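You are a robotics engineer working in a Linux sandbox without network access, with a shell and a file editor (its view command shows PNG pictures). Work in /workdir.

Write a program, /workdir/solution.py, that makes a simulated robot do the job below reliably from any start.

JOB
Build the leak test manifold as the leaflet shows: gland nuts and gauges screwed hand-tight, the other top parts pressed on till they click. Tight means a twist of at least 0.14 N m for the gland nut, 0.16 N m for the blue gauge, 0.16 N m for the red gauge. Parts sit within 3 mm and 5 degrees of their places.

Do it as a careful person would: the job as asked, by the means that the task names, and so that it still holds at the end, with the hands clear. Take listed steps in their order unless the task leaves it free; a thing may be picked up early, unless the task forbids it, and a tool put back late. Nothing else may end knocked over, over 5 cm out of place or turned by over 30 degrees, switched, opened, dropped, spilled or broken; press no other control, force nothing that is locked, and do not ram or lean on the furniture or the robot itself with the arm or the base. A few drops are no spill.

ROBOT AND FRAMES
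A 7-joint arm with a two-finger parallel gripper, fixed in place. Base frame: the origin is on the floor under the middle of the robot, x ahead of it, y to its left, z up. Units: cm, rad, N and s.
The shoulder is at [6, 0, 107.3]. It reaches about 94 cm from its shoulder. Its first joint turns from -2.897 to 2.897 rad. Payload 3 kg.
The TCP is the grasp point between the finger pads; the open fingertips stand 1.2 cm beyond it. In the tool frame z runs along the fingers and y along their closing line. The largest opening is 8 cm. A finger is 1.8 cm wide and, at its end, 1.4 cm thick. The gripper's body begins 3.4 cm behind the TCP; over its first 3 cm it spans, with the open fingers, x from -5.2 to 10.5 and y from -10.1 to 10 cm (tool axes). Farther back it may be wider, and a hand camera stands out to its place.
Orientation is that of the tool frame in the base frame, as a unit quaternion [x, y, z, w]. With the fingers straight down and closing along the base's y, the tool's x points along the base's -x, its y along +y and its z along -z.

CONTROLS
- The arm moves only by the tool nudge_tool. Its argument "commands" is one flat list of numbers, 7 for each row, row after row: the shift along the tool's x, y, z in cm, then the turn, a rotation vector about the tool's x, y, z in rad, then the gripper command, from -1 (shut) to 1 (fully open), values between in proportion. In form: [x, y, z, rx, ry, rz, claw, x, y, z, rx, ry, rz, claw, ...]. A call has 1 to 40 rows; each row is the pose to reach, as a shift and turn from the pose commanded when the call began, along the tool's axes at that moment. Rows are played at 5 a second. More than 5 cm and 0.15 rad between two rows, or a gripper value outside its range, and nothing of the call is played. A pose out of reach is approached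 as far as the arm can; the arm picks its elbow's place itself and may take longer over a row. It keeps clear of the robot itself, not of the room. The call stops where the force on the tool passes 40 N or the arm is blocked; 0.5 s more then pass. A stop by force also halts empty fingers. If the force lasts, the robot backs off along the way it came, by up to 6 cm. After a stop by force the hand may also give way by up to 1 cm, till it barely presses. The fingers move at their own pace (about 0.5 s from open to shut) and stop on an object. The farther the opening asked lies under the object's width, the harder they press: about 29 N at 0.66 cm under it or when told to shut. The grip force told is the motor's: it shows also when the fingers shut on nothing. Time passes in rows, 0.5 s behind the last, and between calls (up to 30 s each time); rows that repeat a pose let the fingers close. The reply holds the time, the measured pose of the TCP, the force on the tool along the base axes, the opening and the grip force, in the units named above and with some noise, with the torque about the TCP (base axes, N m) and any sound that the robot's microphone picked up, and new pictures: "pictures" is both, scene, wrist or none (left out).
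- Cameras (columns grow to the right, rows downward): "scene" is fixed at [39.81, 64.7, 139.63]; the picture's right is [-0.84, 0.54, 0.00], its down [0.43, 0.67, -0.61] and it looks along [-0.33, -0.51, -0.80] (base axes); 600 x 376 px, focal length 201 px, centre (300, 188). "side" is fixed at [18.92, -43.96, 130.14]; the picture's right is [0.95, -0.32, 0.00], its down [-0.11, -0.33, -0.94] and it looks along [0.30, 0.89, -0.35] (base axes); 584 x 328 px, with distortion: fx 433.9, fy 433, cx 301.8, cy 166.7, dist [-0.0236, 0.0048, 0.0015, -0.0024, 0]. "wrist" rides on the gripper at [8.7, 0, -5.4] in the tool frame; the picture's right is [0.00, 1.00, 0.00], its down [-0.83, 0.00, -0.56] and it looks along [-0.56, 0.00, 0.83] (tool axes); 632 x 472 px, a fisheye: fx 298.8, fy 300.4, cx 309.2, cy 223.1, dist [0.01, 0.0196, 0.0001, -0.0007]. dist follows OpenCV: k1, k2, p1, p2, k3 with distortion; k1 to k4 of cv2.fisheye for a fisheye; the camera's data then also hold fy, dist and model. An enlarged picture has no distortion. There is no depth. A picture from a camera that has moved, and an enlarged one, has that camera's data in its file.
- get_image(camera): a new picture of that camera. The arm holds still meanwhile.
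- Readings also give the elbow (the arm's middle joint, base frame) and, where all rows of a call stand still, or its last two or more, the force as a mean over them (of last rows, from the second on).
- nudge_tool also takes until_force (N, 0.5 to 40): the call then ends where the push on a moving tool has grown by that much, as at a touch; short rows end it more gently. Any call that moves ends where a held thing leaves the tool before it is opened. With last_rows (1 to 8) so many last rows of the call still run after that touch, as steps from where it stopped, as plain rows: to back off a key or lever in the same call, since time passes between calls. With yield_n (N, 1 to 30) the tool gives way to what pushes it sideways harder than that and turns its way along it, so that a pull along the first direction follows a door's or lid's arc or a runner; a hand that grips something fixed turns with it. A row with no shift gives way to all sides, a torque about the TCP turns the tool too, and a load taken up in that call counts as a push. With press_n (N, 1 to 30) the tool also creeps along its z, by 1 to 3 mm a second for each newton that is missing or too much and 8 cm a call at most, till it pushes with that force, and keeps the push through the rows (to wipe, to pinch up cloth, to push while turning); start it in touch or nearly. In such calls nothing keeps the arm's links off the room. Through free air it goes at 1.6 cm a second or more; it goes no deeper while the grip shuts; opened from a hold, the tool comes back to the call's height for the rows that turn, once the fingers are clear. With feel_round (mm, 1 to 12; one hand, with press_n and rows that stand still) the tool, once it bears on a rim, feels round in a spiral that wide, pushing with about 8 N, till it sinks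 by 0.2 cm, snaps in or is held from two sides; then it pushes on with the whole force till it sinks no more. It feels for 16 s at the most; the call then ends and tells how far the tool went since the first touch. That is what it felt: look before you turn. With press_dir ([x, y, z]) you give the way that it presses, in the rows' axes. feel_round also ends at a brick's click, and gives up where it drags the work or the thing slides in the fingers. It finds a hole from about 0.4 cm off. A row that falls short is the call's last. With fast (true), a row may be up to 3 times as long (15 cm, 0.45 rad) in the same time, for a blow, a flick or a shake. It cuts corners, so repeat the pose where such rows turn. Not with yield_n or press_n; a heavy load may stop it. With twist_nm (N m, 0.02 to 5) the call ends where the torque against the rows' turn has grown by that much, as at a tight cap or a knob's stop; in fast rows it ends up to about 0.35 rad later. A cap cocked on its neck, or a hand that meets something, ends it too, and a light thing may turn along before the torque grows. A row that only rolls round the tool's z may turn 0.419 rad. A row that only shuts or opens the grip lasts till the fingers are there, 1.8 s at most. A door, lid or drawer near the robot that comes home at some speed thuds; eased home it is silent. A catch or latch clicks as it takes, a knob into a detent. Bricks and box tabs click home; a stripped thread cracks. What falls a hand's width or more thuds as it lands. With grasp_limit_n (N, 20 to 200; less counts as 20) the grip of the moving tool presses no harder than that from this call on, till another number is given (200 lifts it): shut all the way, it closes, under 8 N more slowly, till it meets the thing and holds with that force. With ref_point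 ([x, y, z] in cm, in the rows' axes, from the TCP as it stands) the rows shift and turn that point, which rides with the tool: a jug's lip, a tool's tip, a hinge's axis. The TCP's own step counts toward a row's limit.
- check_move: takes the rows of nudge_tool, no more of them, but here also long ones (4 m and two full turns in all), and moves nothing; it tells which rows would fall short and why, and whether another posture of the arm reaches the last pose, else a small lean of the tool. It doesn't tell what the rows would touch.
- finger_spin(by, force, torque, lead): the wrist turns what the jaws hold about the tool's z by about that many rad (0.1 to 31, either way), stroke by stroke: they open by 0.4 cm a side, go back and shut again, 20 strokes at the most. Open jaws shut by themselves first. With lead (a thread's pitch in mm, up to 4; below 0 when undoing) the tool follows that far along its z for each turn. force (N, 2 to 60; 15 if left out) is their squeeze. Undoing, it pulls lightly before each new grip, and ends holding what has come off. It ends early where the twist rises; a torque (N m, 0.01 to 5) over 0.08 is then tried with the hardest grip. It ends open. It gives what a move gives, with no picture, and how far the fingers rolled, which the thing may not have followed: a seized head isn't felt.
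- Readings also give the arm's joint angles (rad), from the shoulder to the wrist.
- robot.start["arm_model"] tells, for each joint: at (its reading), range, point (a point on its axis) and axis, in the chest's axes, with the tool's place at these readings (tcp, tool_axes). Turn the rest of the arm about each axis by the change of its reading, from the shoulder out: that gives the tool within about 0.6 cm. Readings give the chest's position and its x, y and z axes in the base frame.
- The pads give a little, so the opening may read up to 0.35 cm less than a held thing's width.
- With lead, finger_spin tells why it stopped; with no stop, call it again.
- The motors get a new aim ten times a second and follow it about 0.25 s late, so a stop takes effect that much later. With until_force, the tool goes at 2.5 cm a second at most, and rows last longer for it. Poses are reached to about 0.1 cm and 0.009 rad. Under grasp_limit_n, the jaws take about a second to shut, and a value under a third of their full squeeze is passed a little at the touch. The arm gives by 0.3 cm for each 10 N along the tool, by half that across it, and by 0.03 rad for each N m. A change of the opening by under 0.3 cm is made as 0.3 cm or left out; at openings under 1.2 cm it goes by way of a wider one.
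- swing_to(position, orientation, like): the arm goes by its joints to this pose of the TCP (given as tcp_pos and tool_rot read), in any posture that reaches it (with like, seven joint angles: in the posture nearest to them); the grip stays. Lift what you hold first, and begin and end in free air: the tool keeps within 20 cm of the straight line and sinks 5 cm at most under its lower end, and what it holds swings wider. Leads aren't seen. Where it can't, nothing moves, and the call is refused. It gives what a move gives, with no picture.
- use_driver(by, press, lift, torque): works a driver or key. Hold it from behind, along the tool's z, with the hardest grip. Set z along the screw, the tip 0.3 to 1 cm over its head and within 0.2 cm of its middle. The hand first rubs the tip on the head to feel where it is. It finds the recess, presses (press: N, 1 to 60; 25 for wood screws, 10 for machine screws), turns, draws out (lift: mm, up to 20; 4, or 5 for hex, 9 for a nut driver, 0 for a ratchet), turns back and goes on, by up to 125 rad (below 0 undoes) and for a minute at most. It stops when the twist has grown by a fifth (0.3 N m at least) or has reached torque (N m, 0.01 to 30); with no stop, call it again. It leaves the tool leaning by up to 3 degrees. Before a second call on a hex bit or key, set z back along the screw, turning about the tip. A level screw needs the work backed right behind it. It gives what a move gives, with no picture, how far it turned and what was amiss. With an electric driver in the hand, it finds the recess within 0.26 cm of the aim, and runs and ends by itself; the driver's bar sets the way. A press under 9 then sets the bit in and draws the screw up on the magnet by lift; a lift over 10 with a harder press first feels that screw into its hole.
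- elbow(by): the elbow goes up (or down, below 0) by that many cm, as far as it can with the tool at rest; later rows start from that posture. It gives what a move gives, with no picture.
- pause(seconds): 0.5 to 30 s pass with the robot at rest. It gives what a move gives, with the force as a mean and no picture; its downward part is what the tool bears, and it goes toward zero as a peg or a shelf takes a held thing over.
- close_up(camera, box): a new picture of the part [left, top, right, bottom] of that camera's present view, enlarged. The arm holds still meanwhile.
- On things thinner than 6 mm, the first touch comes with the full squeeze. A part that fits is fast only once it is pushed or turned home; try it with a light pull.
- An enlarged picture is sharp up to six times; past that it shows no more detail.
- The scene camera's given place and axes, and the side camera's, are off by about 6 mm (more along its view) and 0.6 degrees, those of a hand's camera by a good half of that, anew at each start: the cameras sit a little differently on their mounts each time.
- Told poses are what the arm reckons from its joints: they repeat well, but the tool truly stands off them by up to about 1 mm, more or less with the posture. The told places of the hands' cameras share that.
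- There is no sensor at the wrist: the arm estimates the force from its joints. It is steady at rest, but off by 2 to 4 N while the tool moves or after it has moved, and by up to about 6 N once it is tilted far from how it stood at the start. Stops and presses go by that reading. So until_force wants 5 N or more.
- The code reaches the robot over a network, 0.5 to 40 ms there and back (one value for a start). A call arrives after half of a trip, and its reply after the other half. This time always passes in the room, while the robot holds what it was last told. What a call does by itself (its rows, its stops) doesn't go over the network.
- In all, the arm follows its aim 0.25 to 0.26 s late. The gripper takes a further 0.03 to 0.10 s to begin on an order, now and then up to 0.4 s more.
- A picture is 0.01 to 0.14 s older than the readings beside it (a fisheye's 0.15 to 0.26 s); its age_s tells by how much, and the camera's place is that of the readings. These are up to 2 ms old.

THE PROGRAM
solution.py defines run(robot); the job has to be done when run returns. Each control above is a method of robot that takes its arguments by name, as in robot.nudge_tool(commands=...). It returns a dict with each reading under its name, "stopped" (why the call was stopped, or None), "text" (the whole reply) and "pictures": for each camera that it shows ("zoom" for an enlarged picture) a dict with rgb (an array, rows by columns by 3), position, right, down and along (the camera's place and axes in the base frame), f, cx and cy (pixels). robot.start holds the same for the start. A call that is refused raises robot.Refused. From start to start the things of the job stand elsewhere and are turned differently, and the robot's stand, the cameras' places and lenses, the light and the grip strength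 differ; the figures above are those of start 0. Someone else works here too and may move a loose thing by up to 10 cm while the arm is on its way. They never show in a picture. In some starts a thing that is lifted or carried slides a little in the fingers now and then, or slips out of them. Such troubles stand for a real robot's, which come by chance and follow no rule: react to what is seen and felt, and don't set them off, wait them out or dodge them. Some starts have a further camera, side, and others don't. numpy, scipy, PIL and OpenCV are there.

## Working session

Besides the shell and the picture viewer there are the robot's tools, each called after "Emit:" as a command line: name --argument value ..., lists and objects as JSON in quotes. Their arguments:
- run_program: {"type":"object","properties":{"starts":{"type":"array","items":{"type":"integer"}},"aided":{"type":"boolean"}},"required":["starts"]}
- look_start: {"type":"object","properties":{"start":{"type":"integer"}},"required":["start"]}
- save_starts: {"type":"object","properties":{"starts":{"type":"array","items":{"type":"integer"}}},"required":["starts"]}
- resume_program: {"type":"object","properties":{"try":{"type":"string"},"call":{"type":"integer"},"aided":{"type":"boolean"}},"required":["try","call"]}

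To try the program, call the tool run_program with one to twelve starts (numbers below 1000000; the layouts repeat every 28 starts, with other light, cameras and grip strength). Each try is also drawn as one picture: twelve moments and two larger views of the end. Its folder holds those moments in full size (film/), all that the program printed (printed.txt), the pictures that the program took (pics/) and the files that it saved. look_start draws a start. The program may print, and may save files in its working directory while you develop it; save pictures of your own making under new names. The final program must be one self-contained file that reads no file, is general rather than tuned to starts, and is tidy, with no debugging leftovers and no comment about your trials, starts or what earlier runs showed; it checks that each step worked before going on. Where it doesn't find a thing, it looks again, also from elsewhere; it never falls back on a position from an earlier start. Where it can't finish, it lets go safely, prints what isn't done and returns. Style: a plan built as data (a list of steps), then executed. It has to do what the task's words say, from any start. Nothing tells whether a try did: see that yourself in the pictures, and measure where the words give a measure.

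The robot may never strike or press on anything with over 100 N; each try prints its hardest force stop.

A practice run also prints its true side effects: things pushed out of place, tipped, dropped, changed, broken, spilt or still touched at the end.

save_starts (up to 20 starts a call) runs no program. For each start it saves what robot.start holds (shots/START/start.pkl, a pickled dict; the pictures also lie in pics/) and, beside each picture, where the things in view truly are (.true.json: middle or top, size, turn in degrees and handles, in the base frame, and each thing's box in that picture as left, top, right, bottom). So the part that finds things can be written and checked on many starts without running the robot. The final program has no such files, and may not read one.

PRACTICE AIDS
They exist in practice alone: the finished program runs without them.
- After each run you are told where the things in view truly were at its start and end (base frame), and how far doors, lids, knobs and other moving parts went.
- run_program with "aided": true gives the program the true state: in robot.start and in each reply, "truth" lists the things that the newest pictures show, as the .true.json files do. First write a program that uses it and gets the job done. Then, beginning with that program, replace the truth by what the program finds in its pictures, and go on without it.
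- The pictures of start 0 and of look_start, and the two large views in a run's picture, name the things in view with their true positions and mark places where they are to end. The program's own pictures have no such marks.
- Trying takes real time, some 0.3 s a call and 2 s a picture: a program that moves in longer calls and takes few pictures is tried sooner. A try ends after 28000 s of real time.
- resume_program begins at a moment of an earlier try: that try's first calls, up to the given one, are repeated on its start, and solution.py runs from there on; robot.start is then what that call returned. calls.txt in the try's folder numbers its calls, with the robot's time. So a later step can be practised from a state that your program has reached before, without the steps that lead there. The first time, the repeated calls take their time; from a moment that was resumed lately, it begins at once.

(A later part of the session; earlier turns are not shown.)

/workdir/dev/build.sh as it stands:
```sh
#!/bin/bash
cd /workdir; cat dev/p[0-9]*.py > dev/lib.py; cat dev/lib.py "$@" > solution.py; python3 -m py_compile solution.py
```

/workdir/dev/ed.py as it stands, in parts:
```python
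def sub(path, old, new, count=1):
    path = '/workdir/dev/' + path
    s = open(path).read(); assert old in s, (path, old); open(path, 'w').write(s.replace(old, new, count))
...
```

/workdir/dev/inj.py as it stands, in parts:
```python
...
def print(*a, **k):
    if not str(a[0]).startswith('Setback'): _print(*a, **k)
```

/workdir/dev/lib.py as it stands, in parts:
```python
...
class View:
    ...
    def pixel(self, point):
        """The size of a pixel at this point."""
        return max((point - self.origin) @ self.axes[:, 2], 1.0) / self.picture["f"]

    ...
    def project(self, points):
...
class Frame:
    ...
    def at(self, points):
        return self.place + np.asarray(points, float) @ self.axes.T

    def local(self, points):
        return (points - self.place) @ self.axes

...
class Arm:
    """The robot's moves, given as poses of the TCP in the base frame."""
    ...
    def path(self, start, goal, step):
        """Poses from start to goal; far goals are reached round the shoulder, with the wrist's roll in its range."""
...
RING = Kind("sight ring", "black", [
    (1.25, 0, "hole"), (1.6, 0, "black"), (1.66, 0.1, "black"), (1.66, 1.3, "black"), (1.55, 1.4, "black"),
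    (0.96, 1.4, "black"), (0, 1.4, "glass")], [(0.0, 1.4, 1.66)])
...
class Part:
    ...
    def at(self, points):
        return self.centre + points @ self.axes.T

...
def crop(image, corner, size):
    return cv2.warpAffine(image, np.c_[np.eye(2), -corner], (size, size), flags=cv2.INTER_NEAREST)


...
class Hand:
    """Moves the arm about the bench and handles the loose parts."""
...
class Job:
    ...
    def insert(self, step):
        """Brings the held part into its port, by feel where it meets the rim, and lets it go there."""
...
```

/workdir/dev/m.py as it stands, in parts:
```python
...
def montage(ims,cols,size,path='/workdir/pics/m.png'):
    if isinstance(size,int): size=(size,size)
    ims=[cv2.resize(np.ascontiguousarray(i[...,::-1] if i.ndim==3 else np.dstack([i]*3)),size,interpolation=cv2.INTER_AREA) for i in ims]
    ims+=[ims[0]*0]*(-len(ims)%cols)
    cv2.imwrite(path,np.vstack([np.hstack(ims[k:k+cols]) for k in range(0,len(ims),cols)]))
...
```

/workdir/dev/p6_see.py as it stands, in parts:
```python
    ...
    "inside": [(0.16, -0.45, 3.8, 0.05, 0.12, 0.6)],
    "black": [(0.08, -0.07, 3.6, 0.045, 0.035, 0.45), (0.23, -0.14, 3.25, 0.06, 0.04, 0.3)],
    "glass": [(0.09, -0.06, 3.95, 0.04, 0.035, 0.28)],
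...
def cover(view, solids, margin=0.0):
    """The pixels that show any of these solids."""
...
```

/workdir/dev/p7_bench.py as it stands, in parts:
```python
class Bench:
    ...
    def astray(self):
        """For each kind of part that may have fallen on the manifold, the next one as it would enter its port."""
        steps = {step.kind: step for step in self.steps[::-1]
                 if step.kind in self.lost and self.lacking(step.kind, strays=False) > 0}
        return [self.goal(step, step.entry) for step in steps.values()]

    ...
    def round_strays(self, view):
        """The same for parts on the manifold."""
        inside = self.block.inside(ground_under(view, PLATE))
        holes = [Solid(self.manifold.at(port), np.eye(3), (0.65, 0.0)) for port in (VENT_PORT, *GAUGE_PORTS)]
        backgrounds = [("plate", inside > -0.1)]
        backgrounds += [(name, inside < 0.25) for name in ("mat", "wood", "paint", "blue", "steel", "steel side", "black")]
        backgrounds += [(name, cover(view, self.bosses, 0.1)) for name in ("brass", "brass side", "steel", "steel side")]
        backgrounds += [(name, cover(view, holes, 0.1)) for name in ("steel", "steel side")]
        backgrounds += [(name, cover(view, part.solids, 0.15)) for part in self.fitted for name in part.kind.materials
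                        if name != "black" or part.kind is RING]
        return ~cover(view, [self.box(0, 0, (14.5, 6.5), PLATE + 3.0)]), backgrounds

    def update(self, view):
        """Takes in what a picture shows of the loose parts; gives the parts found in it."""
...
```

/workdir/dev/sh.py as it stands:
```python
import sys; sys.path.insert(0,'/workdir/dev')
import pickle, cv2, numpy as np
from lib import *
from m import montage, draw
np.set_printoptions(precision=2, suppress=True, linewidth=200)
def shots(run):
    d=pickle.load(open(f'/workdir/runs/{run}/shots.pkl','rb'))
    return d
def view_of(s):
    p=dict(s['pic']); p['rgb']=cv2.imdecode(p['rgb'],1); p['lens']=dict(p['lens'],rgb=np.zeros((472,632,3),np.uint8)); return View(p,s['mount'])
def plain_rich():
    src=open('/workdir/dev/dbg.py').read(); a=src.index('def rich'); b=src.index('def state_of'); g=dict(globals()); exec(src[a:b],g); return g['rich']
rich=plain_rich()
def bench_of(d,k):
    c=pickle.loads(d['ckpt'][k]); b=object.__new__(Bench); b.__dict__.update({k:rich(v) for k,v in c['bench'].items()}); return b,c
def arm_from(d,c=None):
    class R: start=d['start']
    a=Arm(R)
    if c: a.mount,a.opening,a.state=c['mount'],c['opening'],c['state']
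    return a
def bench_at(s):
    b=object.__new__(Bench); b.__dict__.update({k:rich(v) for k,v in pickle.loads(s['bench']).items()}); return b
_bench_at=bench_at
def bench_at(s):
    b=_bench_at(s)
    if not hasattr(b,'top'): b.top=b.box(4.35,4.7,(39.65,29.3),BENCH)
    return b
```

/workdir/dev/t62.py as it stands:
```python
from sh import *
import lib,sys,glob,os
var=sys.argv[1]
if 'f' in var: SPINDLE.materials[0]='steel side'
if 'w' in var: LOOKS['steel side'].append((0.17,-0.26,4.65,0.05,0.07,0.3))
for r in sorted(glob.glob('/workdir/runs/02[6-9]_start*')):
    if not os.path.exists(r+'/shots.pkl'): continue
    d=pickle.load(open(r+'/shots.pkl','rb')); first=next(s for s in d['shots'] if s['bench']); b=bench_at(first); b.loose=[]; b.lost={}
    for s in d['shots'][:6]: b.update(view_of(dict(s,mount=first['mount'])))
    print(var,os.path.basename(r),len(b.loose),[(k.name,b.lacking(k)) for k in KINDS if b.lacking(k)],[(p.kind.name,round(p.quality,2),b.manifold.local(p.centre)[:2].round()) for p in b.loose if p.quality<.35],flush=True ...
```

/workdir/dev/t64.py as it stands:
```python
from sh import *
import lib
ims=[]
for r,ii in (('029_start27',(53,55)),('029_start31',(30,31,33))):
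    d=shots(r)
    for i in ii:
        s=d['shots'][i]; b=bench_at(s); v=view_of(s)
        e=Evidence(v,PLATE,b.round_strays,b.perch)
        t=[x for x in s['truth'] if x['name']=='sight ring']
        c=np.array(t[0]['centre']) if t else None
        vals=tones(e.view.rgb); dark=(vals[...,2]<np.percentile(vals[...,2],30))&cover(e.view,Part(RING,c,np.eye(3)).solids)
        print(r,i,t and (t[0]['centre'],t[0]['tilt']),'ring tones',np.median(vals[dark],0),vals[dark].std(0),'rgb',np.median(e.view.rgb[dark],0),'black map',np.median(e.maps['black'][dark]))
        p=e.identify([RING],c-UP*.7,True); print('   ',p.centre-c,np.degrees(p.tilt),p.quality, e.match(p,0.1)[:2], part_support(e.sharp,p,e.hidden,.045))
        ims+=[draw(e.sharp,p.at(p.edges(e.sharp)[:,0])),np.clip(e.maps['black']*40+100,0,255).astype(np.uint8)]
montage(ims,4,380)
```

View /workdir/pics/m.png

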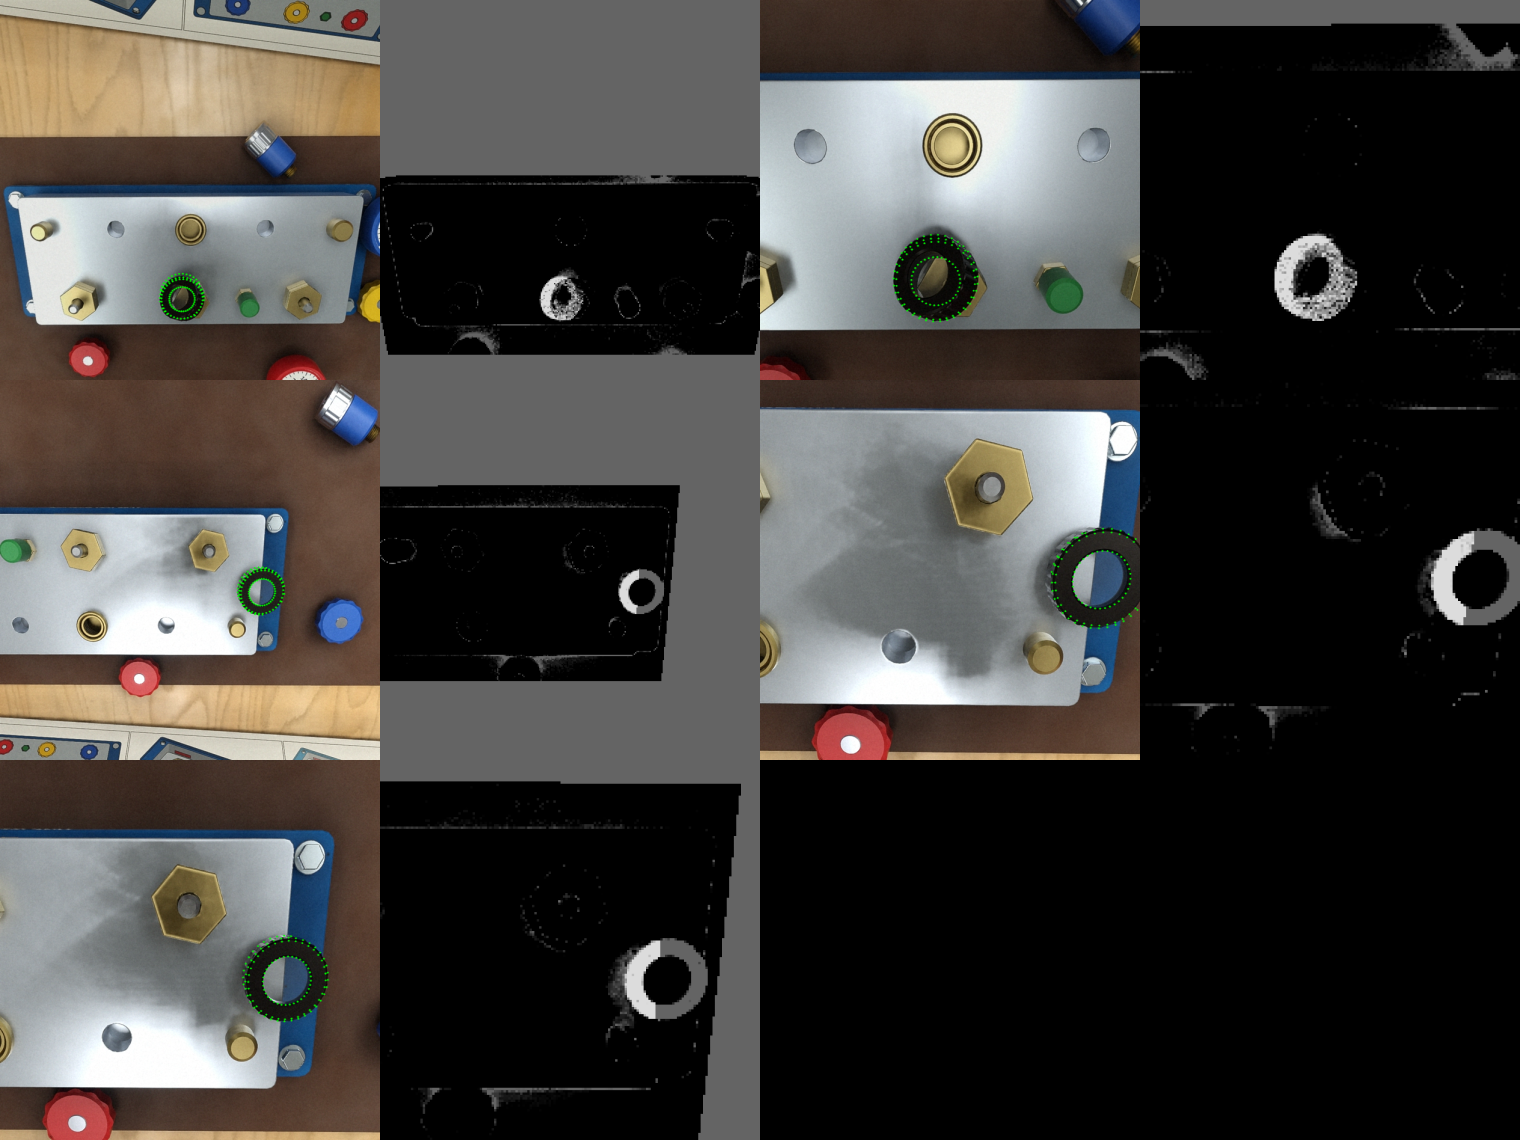

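```bash
cd /workdir/dev; cat > /tmp/e.py <<'E'
import sys; sys.path.insert(0,'/workdir/dev')
from ed import *
sub('p6_see.py','''(0.23, -0.14, 3.25, 0.06, 0.04, 0.3)],''','''(0.23, -0.14, 3.25, 0.06, 0.04, 0.3),
              (0.07, -0.08, 3.05, 0.06, 0.06, 0.3)],''')
sub('p7_bench.py','''"steel", "steel side", "black")]
        backgrounds += [(name, cover(view, self.bosses''','''"steel", "steel side")]
        backgrounds += [(name, cover(view, self.bosses''')
E
python3 /tmp/e.py; cd ..; dev/build.sh dev/dbg.py; cd dev; export OMP_NUM_THREADS=1; python3 t64.py; cat > t65.py <<'E'
from sh import *
for r in ('029_start27','029_start31'):
    d=shots(r); out=[]
    for i,s in enumerate(d['shots']):
        if s['step']!=11 or not s['bench']: continue
        b=bench_at(s)
        if not b.astray(): continue
        v=view_of(s); f=b.update(v)
        out+=[(i,b.manifold.local(p.centre).round(1).tolist(),int(np.degrees(p.tilt)),round(float(p.quality),2)) for p in f if p.kind is RING]
    print(r,out)
E
(python3 t62.py 0 > /tmp/a0 &  python3 t65.py; wait); sed 's/np.float[0-9]*//g; s/array//g' /tmp/a0 | grep -v "19 \[\] \[\]"
```

```text
029_start27 53 ([35.1, 46.0, 90.8], 42) ring tones [ 0.07 -0.11  3.04] [0.09 0.1  0.43] rgb [16. 13. 11.] black map 1.4846892
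    [0.16 0.23 0.71] 26.192655714775118 0.3244254631110824 (np.float64(6.90329654182454), np.float64(0.23793689738292012)) 0.47329965
029_start27 55 ([35.1, 46.0, 90.8], 42) ring tones [ 0.09 -0.09  3.15] [0.08 0.07 0.33] rgb [11.  9.  8.] black map 2.186625
    [0.05 0.01 0.  ] 3.368510589029551 0.3716016673989559 (np.float64(8.618966548656468), np.float64(0.28918255650993485)) 0.49101925
029_start31 30 ([6.8, 63.3, 89.3], 0) ring tones [ 0.07 -0.05  3.45] [0.14 0.13 0.2 ] rgb [32. 30. 28.] black map 2.7500985
    [-0.04  0.04  0.  ] 1.1678309817538723 0.45114412241503654 (np.float64(10.608864385529527), np.float64(0.3418217497051887)) 0.5808919
029_start31 31 ([6.8, 63.3, 89.3], 0) ring tones [ 0.07 -0.07  3.7 ] [0.21 0.17 0.4 ] rgb [34. 34. 32.] black map 2.313274
    [-0.17  0.04  0.  ] 9.944137051536881 0.47859536501405014 (np.float64(12.189285567905829), np.float64(0.38742632570519914)) 0.65656567
029_start31 33 ([6.8, 63.3, 89.3], 0) ring tones [ 0.09 -0.07  3.36] [0.15 0.12 0.27] rgb [24. 21. 19.] black map 2.867446
    [-0.23 -0.02 -0.  ] 2.149927893209507 0.48871188218378103 (np.float64(12.317304811999357), np.float64(0.4005973632193639)) 0.5983307
029_start27 [(53, [-0.8, -2.2, 1.9], 31, 0.39), (55, [-0.7, -2.4, 1.4], 31, 0.46), (59, [-0.8, -2.3, 1.4], 32, 0.4), (71, [-0.8, -2.4, 0.7], 3, 0.46), (72, [-0.7, -2.3, 1.9], 33, 0.44), (73, [-0.7, -2.1, 1.4], 33, 0.37)]
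029_start31 [(30, [-12.9, 0.2, 0.7], 1, 0.43), (33, [-13.0, 0.0, 0.7], 1, 0.49), (40, [-12.8, 0.2, 0.7], 1, 0.52), (41, [-12.9, 0.1, 0.7], 0, 0.53), (54, [-12.9, 0.1, 0.7], 1, 0.58), (55, [-12.9, 0.0, 0.7], 1, 0.48), (56, [-13.0, 0.1, 0.7], 0, 0.42)]
0 026_start10 19 [('valve seat', -1), ('gland nut', 1)] [('valve seat', (0.31), ([-20.,   4.]))]
0 026_start11 19 [('gland nut', 1)] [('gland nut', (0.25), ([-30., -18.]))]
0 026_start12 19 [] [('blue gauge', (0.32), ([24.,  2.]))]
0 026_start5 19 [] [('red gauge', (0.25), ([24., -5.]))]
0 026_start7 20 [] [('valve spindle', (0.15), ([-3.,  7.]))]
0 027_start10 19 [('gland nut', 1), ('gauze strainer', -1)] [('gauze strainer', (0.31), ([-20.,   3.]))]
0 027_start12 19 [] [('blue gauge', (0.32), ([24.,  2.]))]
0 027_start16 20 [('valve spindle', 1), ('gauze strainer', 1)] [('gauze strainer', (0.21), ([-31.,  -2.])), ('valve spindle', (0.2), ([-18.,  -0.])), ('gland nut', (0.17), ([-31.,   9.]))]
0 027_start18 19 [('red gauge', 1)] [('red gauge', (0.25), ([24., -6.]))]
0 027_start5 19 [] [('red gauge', (0.25), ([24., -5.]))]
0 028_start19 19 [] [('valve spindle', (0.28), ([  6., -22.]))]
0 028_start20 18 [('gland nut', 1)] []
0 028_start25 21 [('valve seat', 1), ('valve spindle', -1)] [('valve spindle', (0.26), ([-18., -24.])), ('valve spindle', (0.19), ([-20., -24.])), ('valve seat', (0.17), ([10.,  7.]))]
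0 029_start48 18 [('valve seat', -1), ('valve spindle', 1), ('gland nut', 1)] [('valve spindle', (0.34), ([1., 9.]))]
```

```bash
cd /workdir/dev; cat > t66.py <<'E'
from sh import *
ims=[]
for r,uv in (('028_start25',(-19,-24)),('027_start16',(-18,0)),('027_start16',(-31,9)),('028_start19',(6,-22)),('028_start25',(10,7)),('027_start10',(-20,3)),('029_start48',(1,9)),('026_start7',(-3,7))):
    d=shots(r); first=next(s for s in d['shots'] if s['bench']); b=bench_at(first); c=b.at(*uv)
    vs=[view_of(dict(s,mount=first['mount'])) for s in d['shots'][:6]]
    v=min(vs,key=lambda v:np.abs(v.project(c)/v.rgb.shape[1::-1]-.5).max()); h=int(4/v.pixel(c))
    ims.append(cv2.resize(crop(v.rgb,np.round(v.project(c))-h,2*h),(300,300),interpolation=cv2.INTER_CUBIC))
montage(ims,4,300)
E
rm -f ../pics/m.png; python3 t66.py
```

```text
(no output)
```

View /workdir/pics/m.png

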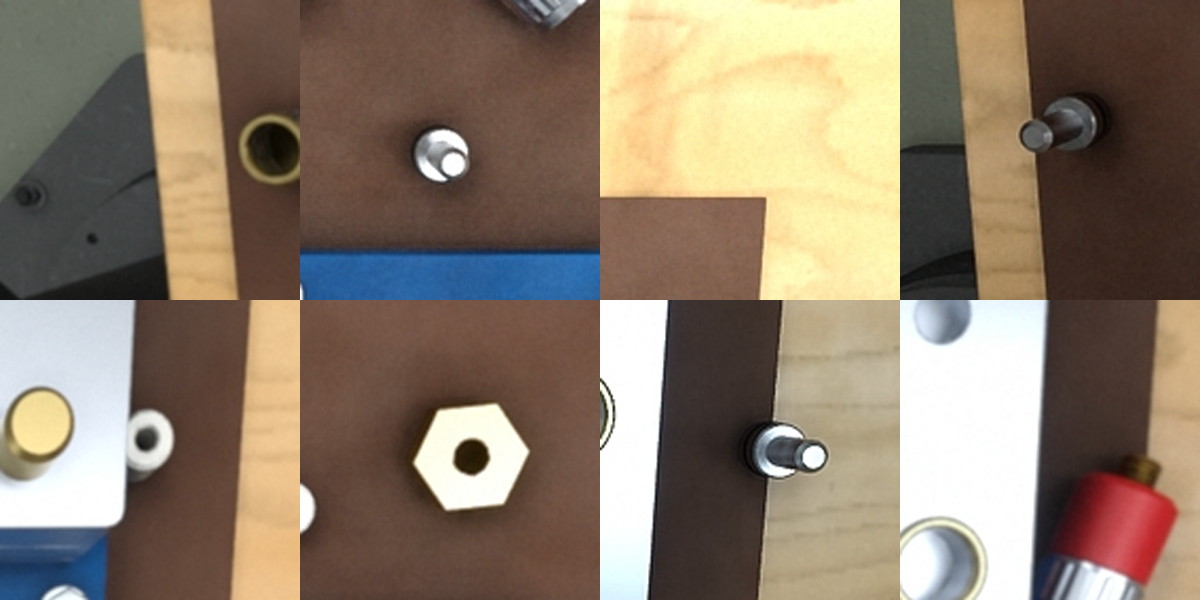

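```bash
cd /workdir
dev/build.sh dev/dbg.py
```

```text
(no output)
```

Emit:
run_program --starts '[79,64,59,60,56,57,58,62]' --aided true

```text
start 79: the program ran to its end; ended at 1319 s after 580 calls; force stops 0; side effects: none; picture: runs/030_start79/film.png
truly, at the start (base frame, cm): valve seat middle [73.1, 59.5, 84.8], turned -96.0 degrees; valve spindle middle [64.5, 37.1, 85.9], turned -127.0 degrees; valve spindle middle [53.3, 52.1, 85.9], turned 155.0 degrees; valve seat middle [64.5, 14.4, 84.8], turned -112.0 degrees; valve spindle middle [59.3, 28.4, 85.9], turned 22.0 degrees; gauze strainer middle [62.3, 47.1, 85.3], turned 163.0 degrees; gland nut middle [62.8, 58.8, 84.9], turned -22.0 degrees; gland nut middle [66.3, 29.2, 84.9], turned 120.0 degrees; gland nut middle [56.0, 7.2, 84.9], turned -146.0 degrees; sight ring middle [56.0, 34.3, 84.9], turned -97.0 degrees; safety vent middle [79.1, 2.5, 84.9], turned -49.0 degrees; blue gauge middle [74.3, 15.6, 86.4], turned -168.0 degrees; red gauge middle [84.7, 13.0, 86.2], turned 178.0 degrees; blue coupler middle [69.5, 48.7, 85.4], turned 178.0 degrees; red coupler middle [82.6, 19.9, 85.5], turned -97.0 degrees; blue handwheel middle [57.0, 58.3, 85.2], turned 102.0 degrees
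truly, at the end (base frame, cm): valve seat middle [71.7, 32.0, 87.4], turned -149.0 degrees; valve spindle middle [71.7, 23.0, 89.7], turned -122.0 degrees; valve spindle middle [71.7, 32.0, 89.7], turned 156.0 degrees; valve seat middle [71.7, 41.0, 87.4], turned -105.0 degrees; valve spindle middle [71.7, 41.0, 89.7], turned 23.0 degrees; gauze strainer middle [77.3, 32.0, 87.9], turned 174.0 degrees; gland nut middle [71.7, 41.0, 89.3], turned -50.0 degrees; gland nut middle [71.7, 23.0, 89.3], turned 113.0 degrees; gland nut middle [71.7, 32.0, 89.3], turned -151.0 degrees; sight ring middle [77.3, 32.0, 89.3], turned -98.0 degrees; safety vent middle [71.7, 27.5, 89.6], turned 22.0 degrees; blue gauge middle [77.3, 37.8, 89.9], turned -155.0 degrees; red gauge middle [85.5, 11.8, 85.8], turned -174.0 degrees; blue coupler middle [69.5, 48.7, 85.4], turned 178.0 degrees; red coupler middle [87.2, 19.2, 85.3], turned -155.0 degrees; blue handwheel middle [57.0, 58.3, 85.2], turned 102.0 degrees
Setback: the blue gauge isn't in place
Setback: the fingers have hold of something that is stuck
Setback: the fingers have hold of something that is stuck
Setback: the fingers have hold of something that is stuck
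Setback: the fingers have hold of something that is stuck
Setback: the fingers have hold of something that is stuck
Setback: something is in the way
Setback: the fingers have hold of something that is stuck
Setback: the fingers have hold of something that is stuck
Setback: the fingers have hold of something that is stuck
Not done, as there were too many setbacks: blue gauge, red gauge, blue coupler, red coupler, blue handwheel, yellow handwheel, red handwheel

start 64: the program ran to its end; ended at 1551 s after 717 calls; force stops 1, the hardest at 40 N; side effects: none; picture: runs/030_start64/film.png
truly, at the start (base frame, cm): valve seat middle [43.9, 56.5, 84.8], turned 152.0 degrees; valve spindle middle [50.9, 26.8, 85.9], turned -24.0 degrees; valve seat middle [45.8, 48.4, 84.8], turned -145.0 degrees; valve spindle middle [52.5, 8.8, 84.6], turned -33.0 degrees; valve seat middle [41.8, 67.6, 84.8], turned -43.0 degrees; valve spindle middle [66.3, 27.6, 85.9], turned 59.0 degrees; gauze strainer middle [50.9, 47.9, 85.3], turned -86.0 degrees; gland nut middle [56.8, 67.2, 84.9], turned -25.0 degrees; gland nut middle [38.1, 31.4, 84.9], turned -24.0 degrees; gland nut middle [41.3, 18.7, 84.9], turned -16.0 degrees; sight ring middle [48.2, 70.0, 84.9], turned 20.0 degrees; safety vent middle [67.7, 42.6, 84.9], turned -56.0 degrees; blue gauge middle [71.5, 19.8, 86.6], turned -91.0 degrees; red gauge middle [62.2, 22.7, 86.0], turned -169.0 degrees; blue coupler middle [36.9, 54.2, 85.4], turned -165.0 degrees; red coupler middle [48.6, 40.8, 85.5], turned -158.0 degrees
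truly, at the end (base frame, cm): valve seat middle [56.7, 42.0, 87.4], turned 153.0 degrees; valve spindle middle [56.7, 51.0, 89.7], turned -16.0 degrees; valve seat middle [56.7, 51.0, 87.4], turned -163.0 degrees; valve spindle middle [56.7, 33.0, 89.7], turned 120.0 degrees; valve seat middle [56.7, 33.0, 87.4], turned -41.0 degrees; gauze strainer middle [62.3, 42.0, 87.9], turned -85.0 degrees; gland nut middle [56.7, 42.0, 89.3], turned -42.0 degrees; gland nut middle [56.7, 33.0, 89.3], turned -31.0 degrees; gland nut middle [56.7, 51.0, 89.3], turned -19.0 degrees; sight ring middle [62.3, 42.0, 89.3], turned -4.0 degrees; safety vent middle [56.7, 37.5, 89.6], turned 67.0 degrees; blue gauge middle [62.3, 47.8, 89.9], turned -94.0 degrees; red gauge middle [62.3, 36.2, 89.9], turned 167.0 degrees; blue coupler middle [62.3, 53.3, 90.9], turned 138.0 degrees; red coupler middle [62.3, 30.7, 90.9], turned 102.0 degrees; blue handwheel middle [56.7, 51.0, 91.0], turned 160.0 degrees
Setback: the valve spindle has slipped out
The manifold is built.

start 59: the program ran to its end; ended at 1424 s after 624 calls; force stops 0; side effects: none; picture: runs/030_start59/film.png
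truly, at the start (base frame, cm): valve seat middle [-0.2, 55.6, 84.8], turned -86.0 degrees; valve spindle middle [23.6, 59.2, 85.9], turned -31.0 degrees; valve seat middle [-3.1, 75.2, 84.8], turned -51.0 degrees; valve spindle middle [27.9, 40.3, 85.9], turned -151.0 degrees; valve seat middle [5.7, 49.7, 84.8], turned 48.0 degrees; valve spindle middle [7.6, 43.0, 85.9], turned -148.0 degrees; gauze strainer middle [-11.3, 58.1, 85.3], turned 136.0 degrees; gland nut middle [-13.3, 66.1, 84.9], turned 10.0 degrees; gland nut middle [3.1, 46.7, 84.9], turned -57.0 degrees; gland nut middle [15.0, 66.6, 84.9], turned 169.0 degrees; sight ring middle [-3.9, 67.2, 84.9], turned 7.0 degrees; safety vent middle [28.2, 53.1, 84.9], turned 160.0 degrees; blue gauge middle [38.4, 44.8, 86.4], turned -73.0 degrees; red gauge middle [21.1, 22.8, 86.4], turned 160.0 degrees; blue coupler middle [-5.9, 59.5, 85.4], turned 106.0 degrees; red coupler middle [-3.6, 47.3, 85.5], turned -129.0 degrees
truly, at the end (base frame, cm): valve seat middle [13.9, 52.1, 87.4], turned -87.0 degrees; valve spindle middle [13.9, 52.1, 89.7], turned 4.0 degrees; valve seat middle [20.3, 45.8, 87.4], turned -57.0 degrees; valve seat middle [7.6, 58.5, 87.4], turned 48.0 degrees; valve spindle middle [7.6, 58.5, 89.7], turned -149.0 degrees; gauze strainer middle [17.9, 56.1, 87.9], turned 135.0 degrees; gland nut middle [7.6, 58.5, 89.3], turned 3.0 degrees; gland nut middle [13.9, 52.1, 89.3], turned -57.0 degrees; gland nut middle [20.3, 45.7, 89.3], turned 170.0 degrees; sight ring middle [17.9, 56.1, 89.3], turned 7.0 degrees; safety vent middle [17.1, 48.9, 89.6], turned 69.0 degrees; blue gauge middle [13.8, 60.2, 89.9], turned -66.0 degrees; red gauge middle [22.0, 52.0, 89.9], turned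 167.0 degrees; blue coupler middle [9.9, 64.1, 90.9], turned -165.0 degrees; red coupler middle [25.9, 48.1, 90.9], turned 165.0 degrees; blue handwheel middle [7.6, 58.5, 91.0], turned -28.0 degrees
The manifold is built.

start 60: the program ran to its end; ended at 1430 s after 639 calls; force stops 0; side effects: none; picture: runs/030_start60/film.png
truly, at the start (base frame, cm): valve spindle middle [56.4, 44.8, 85.9], turned 137.0 degrees; valve seat middle [57.3, 36.4, 84.8], turned -5.0 degrees; valve spindle middle [57.6, 19.8, 85.9], turned -142.0 degrees; valve seat middle [57.3, 50.9, 84.8], turned 41.0 degrees; valve spindle middle [64.6, 13.5, 85.9], turned -47.0 degrees; gauze strainer middle [48.9, 30.3, 85.3], turned 30.0 degrees; gland nut middle [63.1, 56.3, 84.9], turned -79.0 degrees; gland nut middle [52.0, 18.7, 84.9], turned 124.0 degrees; gland nut middle [59.7, 15.3, 84.9], turned 104.0 degrees; sight ring middle [52.6, 54.8, 84.9], turned -7.0 degrees; safety vent middle [54.1, 25.5, 84.9], turned -40.0 degrees; blue gauge middle [72.4, 15.0, 86.4], turned -76.0 degrees; red gauge middle [51.2, 6.9, 86.4], turned 117.0 degrees; blue coupler middle [71.6, 59.6, 85.4], turned 12.0 degrees; red coupler middle [55.7, 41.1, 85.5], turned 9.0 degrees; blue handwheel middle [59.6, 25.9, 85.2], turned 155.0 degrees
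truly, at the end (base frame, cm): valve spindle middle [66.7, 32.0, 89.7], turned 137.0 degrees; valve seat middle [66.7, 32.0, 87.4], turned -10.0 degrees; valve spindle middle [66.7, 41.0, 89.7], turned -138.0 degrees; valve seat middle [66.7, 41.0, 87.4], turned 39.0 degrees; valve spindle middle [66.7, 23.0, 89.7], turned -50.0 degrees; gauze strainer middle [72.3, 32.0, 87.9], turned 27.0 degrees; gland nut middle [66.7, 32.0, 89.3], turned -76.0 degrees; gland nut middle [66.7, 41.0, 89.3], turned 128.0 degrees; gland nut middle [66.7, 23.0, 89.3], turned 104.0 degrees; sight ring middle [72.3, 32.0, 89.3], turned -8.0 degrees; safety vent middle [66.7, 27.5, 89.6], turned 12.0 degrees; blue gauge middle [72.3, 37.8, 89.9], turned -70.0 degrees; red gauge middle [72.3, 26.2, 89.9], turned 125.0 degrees; blue coupler middle [72.3, 43.3, 90.9], turned 128.0 degrees; red coupler middle [72.3, 20.7, 90.9], turned 90.0 degrees; blue handwheel middle [66.7, 41.0, 91.0], turned 154.0 degrees
The manifold is built.

start 56: the program ran to its end; ended at 1365 s after 602 calls; force stops 0; side effects: none; picture: runs/030_start56/film.png
truly, at the start (base frame, cm): valve seat middle [39.3, 29.7, 84.8], turned -33.0 degrees; valve spindle middle [41.4, 23.0, 85.9], turned -52.0 degrees; valve seat middle [42.2, 40.1, 84.8], turned 101.0 degrees; valve spindle middle [43.2, 30.3, 85.9], turned -176.0 degrees; valve seat middle [38.9, 35.5, 84.8], turned -112.0 degrees; valve spindle middle [41.0, 51.4, 85.9], turned 91.0 degrees; gauze strainer middle [46.7, 46.5, 85.3], turned 13.0 degrees; gland nut middle [47.8, 29.8, 84.9], turned -47.0 degrees; gland nut middle [47.0, 55.0, 84.9], turned -91.0 degrees; gland nut middle [46.2, 22.5, 84.9], turned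 -120.0 degrees; sight ring middle [47.3, 62.5, 84.9], turned -175.0 degrees; safety vent middle [61.3, 19.2, 84.9], turned 47.0 degrees; blue gauge middle [40.0, 14.7, 86.4], turned 130.0 degrees; red gauge middle [59.8, 7.2, 86.4], turned -16.0 degrees; blue coupler middle [65.4, 58.5, 85.4], turned -47.0 degrees; red coupler middle [67.7, 42.2, 85.6], turned 48.0 degrees
truly, at the end (base frame, cm): valve seat middle [56.7, 28.0, 87.4], turned -37.0 degrees; valve spindle middle [56.7, 37.0, 89.7], turned -52.0 degrees; valve seat middle [56.7, 37.0, 87.4], turned 101.0 degrees; valve spindle middle [56.7, 28.0, 89.7], turned -176.0 degrees; valve seat middle [56.7, 46.0, 87.4], turned -110.0 degrees; valve spindle middle [56.7, 46.0, 89.7], turned 92.0 degrees; gauze strainer middle [62.3, 37.0, 87.9], turned 15.0 degrees; gland nut middle [56.7, 28.0, 89.3], turned -54.0 degrees; gland nut middle [56.7, 46.0, 89.3], turned -91.0 degrees; gland nut middle [56.7, 37.0, 89.3], turned -113.0 degrees; sight ring middle [62.3, 37.0, 89.3], turned -175.0 degrees; safety vent middle [56.7, 32.5, 89.6], turned 49.0 degrees; blue gauge middle [62.3, 42.8, 89.9], turned 148.0 degrees; red gauge middle [62.3, 31.2, 89.9], turned 3.0 degrees; blue coupler middle [62.3, 48.3, 90.9], turned 147.0 degrees; red coupler middle [62.3, 25.7, 90.9], turned -88.0 degrees
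The manifold is built.

start 57: the program ran to its end; ended at 1376 s after 601 calls; force stops 1, the hardest at 40 N; side effects: none; picture: runs/030_start57/film.png
truly, at the start (base frame, cm): valve seat middle [47.6, 17.8, 84.8], turned -129.0 degrees; valve spindle middle [37.0, 18.4, 85.9], turned 33.0 degrees; valve seat middle [28.2, 31.7, 84.8], turned -167.0 degrees; valve spindle middle [51.2, 16.5, 85.9], turned 141.0 degrees; valve seat middle [34.2, 38.4, 84.8], turned -63.0 degrees; valve spindle middle [45.3, 12.3, 85.9], turned 135.0 degrees; gauze strainer middle [21.7, 46.5, 85.2], turned -97.0 degrees; gland nut middle [29.0, 42.4, 84.9], turned 39.0 degrees; gland nut middle [35.8, 51.8, 84.9], turned 158.0 degrees; gland nut middle [33.0, 46.2, 84.9], turned 40.0 degrees; sight ring middle [40.3, 22.1, 84.9], turned 12.0 degrees; safety vent middle [54.0, 13.7, 84.9], turned 139.0 degrees; blue gauge middle [74.8, 15.5, 86.4], turned -48.0 degrees; red gauge middle [58.8, 0.5, 86.4], turned -31.0 degrees; blue coupler middle [46.6, 24.9, 85.4], turned -67.0 degrees; red coupler middle [34.4, 27.6, 85.5], turned 24.0 degrees
truly, at the end (base frame, cm): valve seat middle [49.3, 30.9, 87.4], turned -129.0 degrees; valve spindle middle [42.9, 37.3, 89.7], turned 31.0 degrees; valve seat middle [55.7, 24.5, 87.4], turned -170.0 degrees; valve spindle middle [55.6, 24.5, 89.7], turned 142.0 degrees; valve seat middle [43.0, 37.3, 87.4], turned -57.0 degrees; valve spindle middle [49.3, 30.9, 89.7], turned 136.0 degrees; gauze strainer middle [53.3, 34.8, 87.9], turned -92.0 degrees; gland nut middle [49.3, 30.9, 89.3], turned 39.0 degrees; gland nut middle [55.7, 24.5, 89.3], turned 159.0 degrees; gland nut middle [42.9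, 37.3, 89.3], turned 40.0 degrees; sight ring middle [53.3, 34.8, 89.3], turned 13.0 degrees; safety vent middle [52.5, 27.7, 89.6], turned 79.0 degrees; blue gauge middle [49.2, 39.0, 89.9], turned -41.0 degrees; red gauge middle [57.4, 30.7, 89.9], turned -25.0 degrees; blue coupler middle [45.3, 42.8, 90.9], turned -39.0 degrees; red coupler middle [61.2, 26.9, 90.9], turned 164.0 degrees
The manifold is built.

start 58: the program ran to its end; ended at 1384 s after 629 calls; force stops 0; side effects: none; picture: runs/030_start58/film.png
truly, at the start (base frame, cm): valve seat middle [50.0, 60.8, 84.8], turned 44.0 degrees; valve spindle middle [27.1, 68.0, 85.9], turned 118.0 degrees; valve seat middle [37.7, 43.8, 84.8], turned 45.0 degrees; valve spindle middle [35.4, 29.4, 85.9], turned -33.0 degrees; valve seat middle [53.4, 37.5, 84.8], turned 108.0 degrees; valve spindle middle [33.0, 63.5, 85.9], turned -110.0 degrees; gauze strainer middle [31.0, 46.4, 85.3], turned 23.0 degrees; gland nut middle [27.2, 33.0, 84.9], turned 61.0 degrees; gland nut middle [30.1, 41.3, 84.9], turned 162.0 degrees; gland nut middle [31.7, 24.7, 84.9], turned 61.0 degrees; sight ring middle [48.4, 65.7, 84.9], turned -153.0 degrees; safety vent middle [48.9, 23.6, 84.9], turned 46.0 degrees; blue gauge middle [51.1, 12.6, 86.4], turned 106.0 degrees; red gauge middle [23.9, 15.9, 86.4], turned -78.0 degrees; blue coupler middle [28.2, 60.5, 85.4], turned 119.0 degrees; red coupler middle [39.0, 61.5, 85.5], turned -95.0 degrees
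truly, at the end (base frame, cm): valve seat middle [41.7, 51.0, 87.4], turned 43.0 degrees; valve spindle middle [41.7, 42.0, 89.7], turned 124.0 degrees; valve seat middle [41.7, 33.0, 87.4], turned 43.0 degrees; valve spindle middle [41.7, 51.0, 89.7], turned -31.0 degrees; valve seat middle [41.7, 42.0, 87.4], turned 108.0 degrees; valve spindle middle [41.7, 33.0, 89.7], turned -109.0 degrees; gauze strainer middle [47.3, 42.0, 87.9], turned 29.0 degrees; gland nut middle [41.7, 51.0, 89.3], turned 67.0 degrees; gland nut middle [41.7, 42.0, 89.3], turned 149.0 degrees; gland nut middle [41.7, 33.0, 89.3], turned 53.0 degrees; sight ring middle [47.3, 42.0, 89.3], turned -153.0 degrees; safety vent middle [41.7, 37.5, 89.6], turned 73.0 degrees; blue gauge middle [47.3, 47.8, 89.9], turned 149.0 degrees; red gauge middle [47.3, 36.2, 89.9], turned 14.0 degrees; blue coupler middle [47.3, 53.3, 90.9], turned -151.0 degrees; red coupler middle [47.3, 30.7, 90.9], turned 179.0 degrees
The manifold is built.

start 62: the program ran to its end; ended at 1553 s after 675 calls; force stops 0; side effects: none; picture: runs/030_start62/film.png
truly, at the start (base frame, cm): valve seat middle [56.1, 63.9, 84.8], turned 133.0 degrees; valve spindle middle [47.8, 34.3, 85.9], turned -76.0 degrees; valve seat middle [55.1, 44.6, 84.8], turned 173.0 degrees; valve spindle middle [43.3, 18.1, 85.9], turned -11.0 degrees; valve seat middle [56.2, 54.3, 84.8], turned 71.0 degrees; valve spindle middle [57.6, 21.4, 85.9], turned -91.0 degrees; gauze strainer middle [52.4, 35.5, 85.3], turned 10.0 degrees; gland nut middle [52.1, 59.4, 84.9], turned -174.0 degrees; gland nut middle [49.5, 49.6, 84.9], turned -86.0 degrees; gland nut middle [45.1, 65.0, 84.9], turned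 61.0 degrees; sight ring middle [66.6, 58.4, 84.9], turned -92.0 degrees; safety vent middle [57.8, 26.8, 85.0], turned -11.0 degrees; blue gauge middle [46.0, 12.2, 86.4], turned 118.0 degrees; red gauge middle [67.7, 20.0, 86.0], turned 71.0 degrees; blue coupler middle [72.8, 37.8, 85.4], turned -173.0 degrees; red coupler middle [66.3, 63.9, 85.5], turned 9.0 degrees
truly, at the end (base frame, cm): valve seat middle [61.7, 37.0, 87.4], turned 64.0 degrees; valve spindle middle [61.7, 28.0, 89.7], turned -83.0 degrees; valve seat middle [61.7, 46.0, 87.4], turned 170.0 degrees; valve spindle middle [61.7, 37.0, 89.7], turned -14.0 degrees; valve seat middle [61.7, 28.0, 87.4], turned 39.0 degrees; valve spindle middle [61.7, 46.0, 89.7], turned -88.0 degrees; gauze strainer middle [67.3, 37.0, 87.9], turned 11.0 degrees; gland nut middle [61.7, 37.0, 89.3], turned -174.0 degrees; gland nut middle [61.7, 28.0, 89.3], turned -132.0 degrees; gland nut middle [61.7, 46.0, 89.3], turned 68.0 degrees; sight ring middle [67.3, 37.0, 89.3], turned -115.0 degrees; safety vent middle [61.7, 32.5, 89.6], turned 165.0 degrees; blue gauge middle [67.3, 42.8, 89.9], turned 114.0 degrees; red gauge middle [67.3, 31.2, 89.9], turned 90.0 degrees; blue coupler middle [67.3, 48.3, 90.9], turned 167.0 degrees; red coupler middle [67.3, 25.7, 90.9], turned 170.0 degrees
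Setback: the fingers have missed the valve seat
The manifold is built.
```

```bash
cd /workdir; awk '/^== 12/,/^== 13/' runs/030_start79/log.txt | cut -c1-330 | head -50; grep -n "unw" runs/030_*/log.txt | cut -c1-200
```

```text
== 12 blue gauge call 421 clock 933.8 real 894
  inspect blue gauge [16.5 -0.2] z86.39 tilt 0 q0.68 moved 0.1  err [-0.02  0.01 -0.01] tilt 0
  pick pitch -5 lean 4 cost 1.3 w 5.20 held [0.06 0.   0.92] 
     #425 nudge until_f=10.0 [74.29, 15.54, 87.27] F [1.7, 1.0, -1.2] w 6.37  
     #429 nudge [74.27, 15.58, 87.27] F [0.8, 0.1, -0.8] w 5.16  
     #430 nudge until_f=14.0 [74.24, 15.6, 88.32] F [1.0, 2.1, -1.9] w 5.16  
  insert
     #435 nudge until_f=10.0 [77.29, 37.89, 92.09] F [0.4, 0.4, -1.7] w 5.16  
     #439 nudge until_f=7.0 [77.28, 37.8, 91.22] F [1.1, -0.1, 0.1] w 5.16 row 8: TOUCH 
  screw
     #442 finge by=25.0 lead=1.5 torque=0.25 [77.45, 37.97, 92.51] F [1.3, 1.0, -2.1] w 6.51  {'fingers rolled': 17.453, 'strokes': 7}
     #443 finge by=12.55 lead=1.5 torque=0.25 [77.25, 37.89, 92.47] F [-9.7, -4.6, -1.3] w 5.1 the wrist has no room to roll {'fingers rolled': 0.0, 'strokes': 0}
     #444 finge by=-20.45 lead=-1.5 torque=0.5 [77.25, 37.89, 92.46] F [-10.6, -6.0, -0.6] w 5.1 the wrist has no room to roll {'fingers rolled': 0.0, 'strokes': 0}
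     #445 nudge [77.25, 37.89, 92.46] F [-11.6, -6.0, -0.5] w 5.1  
  !! the blue gauge isn't in place
  recover
     #446 nudge until_f=14.0 [77.24, 37.89, 92.46] F [-2.1, -1.1, -0.3] w 5.1 row 4: TOUCH 
  !! the fingers have hold of something that is stuck
  recover
     #448 nudge [77.27, 37.86, 93.45] F [1.6, 2.0, 0.9] w 6.29  {'out of reach, ': 'row 1 (row 1: the arm is stretched; short by 1.1 cm and 0.0 rad)'}
     #449 nudge [77.09, 37.83, 94.91] F [0.9, 0.6, -1.3] w 6.29  {'out of reach, ': 'row 2 (row 2: the arm is stretched; short by 1.5 cm and 0.0 rad)'}
     #450 nudge [77.04, 37.76, 95.67] F [0.6, 0.8, -0.8] w 6.29  {'out of reach, ': 'row 1 (row 1: the arm is stretched; short by 0.9 cm and 0.0 rad)'}
  scan [-5.8  2.7] 13.0 0.15 [] [('blue gauge', '[-5.8  2.8] z90.28 tilt 0 q0.46', 'err [0.03 0.04 0.38] tilt 0')]
  inspect blue gauge [-5.1  3. ] z90.54 tilt 44 q0.42 moved 0.7 was tilt 0 err [ 0.19 -0.6   0.64] tilt 0
  inspect blue gauge [-5.6  2.5] z90.27 tilt 0 q0.38 moved 0.7 was tilt 44 err [-0.23 -0.18  0.37] tilt 0
  pick pitch -14 lean 14 cost 1.5 w 5.20 held [0.3  0.   1.38] 
     #465 nudge until_f=10.0 [76.95, 37.59, 91.68] F [1.9, 2.1, -0.4] w 6.29  
     #468 nudge [77.03, 37.58, 91.68] F [1.9, 0.2, -0.5] w 5.13  
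     #469 nudge until_f=14.0 [77.03, 37.58, 91.68] F [-1.2, -1.6, -0.2] w 5.13 row 5: TOUCH 
  !! the fingers have hold of something that is stuck
  recover
  scan [-5.8  2.7] 13.0 0.15 [] [('blue gauge', '[-6.1  2.7] z90.78 tilt 4 q0.43', 'err [-0.1   0.31  0.88] tilt 0')]
  inspect blue gauge [-5.5  2.5] z90.78 tilt 12 q0.37 moved 0.5  err [-0.25 -0.2   0.88] tilt 0
  inspect blue gauge [-5.9  2.8] z90.28 tilt 0 q0.41 moved 0.7  err [0.03 0.19 0.38] tilt 0
  pick pitch -14 lean 14 cost 1.2 w 5.20 held [0.43 0.   1.86] 
     #479 nudge until_f=10.0 [77.24, 37.97, 92.14] F [0.9, 3.1, -1.0] w 6.32  
     #481 nudge [77.33, 37.84, 92.21] F [1.6, -0.9, -0.9] w 5.13  
     #482 nudge until_f=14.0 [77.33, 37.84, 92.21] F [1.6, 0.7, -0.9] w 5.13 row 5: TOUCH 
  !! the fingers have hold of something that is stuck
  recover
  scan [-5.8  2.7] 13.0 0.15 [] [('blue gauge', '[-5.8  2.8] z90.28 tilt 0 q0.50', 'err [0.02 0.03 0.38] tilt 0')]
  inspect blue gauge [-6.1  2.6] z90.28 tilt 1 q0.46 moved 0.4  err [-0.2   0.34  0.38] tilt 0
  inspect blue gauge [-5.8  2.7] z90.27 tilt 0 q0.57 moved 0.4  err [-0.04  0.01  0.37] tilt 0
  pick pitch -14 lean 14 cost 1.2 w 5.20 held [0.37 0.   1.62] 
     #492 nudge until_f=10.0 [77.19, 37.81, 91.88] F [1.1, 1.1, -1.4] w 6.32  
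     #496 nudge [77.2, 37.76, 91.9] F [2.0, 1.5, -0.1] w 5.13  
     #497 nudge until_f=14.0 [77.2, 37.76, 91.9] F [-1.8, -0.1, -0.1] w 5.13 row 5: TOUCH 
  !! the fingers have hold of something that is stuck
  recover
  scan [-5.8  2.7] 13.0 0.15 [] [('blue gauge', '[-5.7  2.8] z90.28 tilt 0 q0.49', 'err [ 0.06 -0.04  0.38] tilt 0')]
runs/030_start57/log.txt:219:  unwind from [ 31.95  49.79 119.9 ] [ 0.06 -0.    1.03  1.74 -0.    1.41 -0.79] to [ 31.89  49.66 120.  ]
runs/030_start57/log.txt:221:  unwound None [ 31.89  49.66 119.94] [ 0.06 -0.02  1.02  1.75  0.02  1.4  -0.81]
runs/030_start59/log.txt:3:  unwind from [  1.35  55.75 119.94] [ 0.33 -0.02  1.31  1.74  0.02  1.41 -0.82] to [  1.34  55.8  120.  ]
runs/030_start59/log.txt:5:  unwound None [  1.38  55.76 120.03] [ 0.81 -0.02  0.84  1.75  0.02  1.4  -0.81]
runs/030_start62/log.txt:97:  unwind from [ 56.5   24.14 120.05] [ 2.4   0.04 -1.97  1.75  0.03  1.4  -0.82] to [ 56.54  24.15 120.  ]
runs/030_start62/log.txt:99:  unwound None [ 56.53  24.13 120.05] [ 1.39 -0.01 -0.93  1.74 -0.01  1.41 -0.79]
```

```bash
cd /workdir; cat runs/02[6-9]_*/log.txt runs/030_*/log.txt | grep "  !!" | sed 's/the \(valve\|gland\|gauze\|safety\|sight\|blue\|red\|yellow\) \([a-z]*\)/\2/' | cut -c1-70 | sort | uniq -c | sort -rn | head -50; grep -c "isn't in place" runs/02[6-9]_*/log.txt runs/030_*/log.txt | grep -v ":0"; grep -h "finge by" runs/030_*/log.txt | sed 's/.*w [0-9.]* //; s/{.*//' | sed 's/0\.[0-9]* N m/X N m/' | sort | uniq -c; grep -h "finge by" runs/030_*/log.txt | grep -o "0\.[0-9]* N m" | sort | uniq -c
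```

```text
     29   !! seat has slipped out
     29   !! coupler has slipped out
     26   !! spindle has slipped out
     23   !! vent has slipped out
     23   !! gauge has slipped out
     21   !! handwheel has slipped out
     13   !! spindle meets nothing in its port
     13   !! something is in the way
     10   !!!! there were too many setbacks
     10   !! nut has slipped out
     10   !! no way to get at vent
      9   !! strainer has slipped out
      9   !! seat isn't where it was
      9   !! ring has slipped out
      9   !! no way to take gauge
      8   !! the fingers have hold of something that is stuck
      6   !! nut doesn't go in
      6   !! coupler has shifted in the fingers
      4   !! the arm fell short
      3   !! the fingers have missed seat
      3   !! the fingers have missed handwheel
      3   !! no way to take coupler
      2   !!!! no valve seat is to be seen
      2   !!!! no sight ring is to be seen
      2   !!!! no red handwheel is to be seen
      2   !! nut isn't in place
      2   !! gauge isn't in place
      2   !! gauge doesn't go in
      1   !!!! no valve spindle is to be seen
      1   !!!! no red coupler is to be seen
      1   !! the fingers have missed nut
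      1   !! the fingers have missed coupler
      1   !! seat isn't in place
      1   !! seat doesn't go in
      1   !! ring isn't where it was
      1   !! no way to take seat
      1   !! handwheel doesn't go in
runs/026_start10/log.txt:1
runs/026_start5/log.txt:1
runs/028_start20/log.txt:1
runs/028_start25/log.txt:1
runs/030_start79/log.txt:1
     26  
     38 the twist at the wrist rose to the torque asked for 
      2 the wrist has no room to roll 
```

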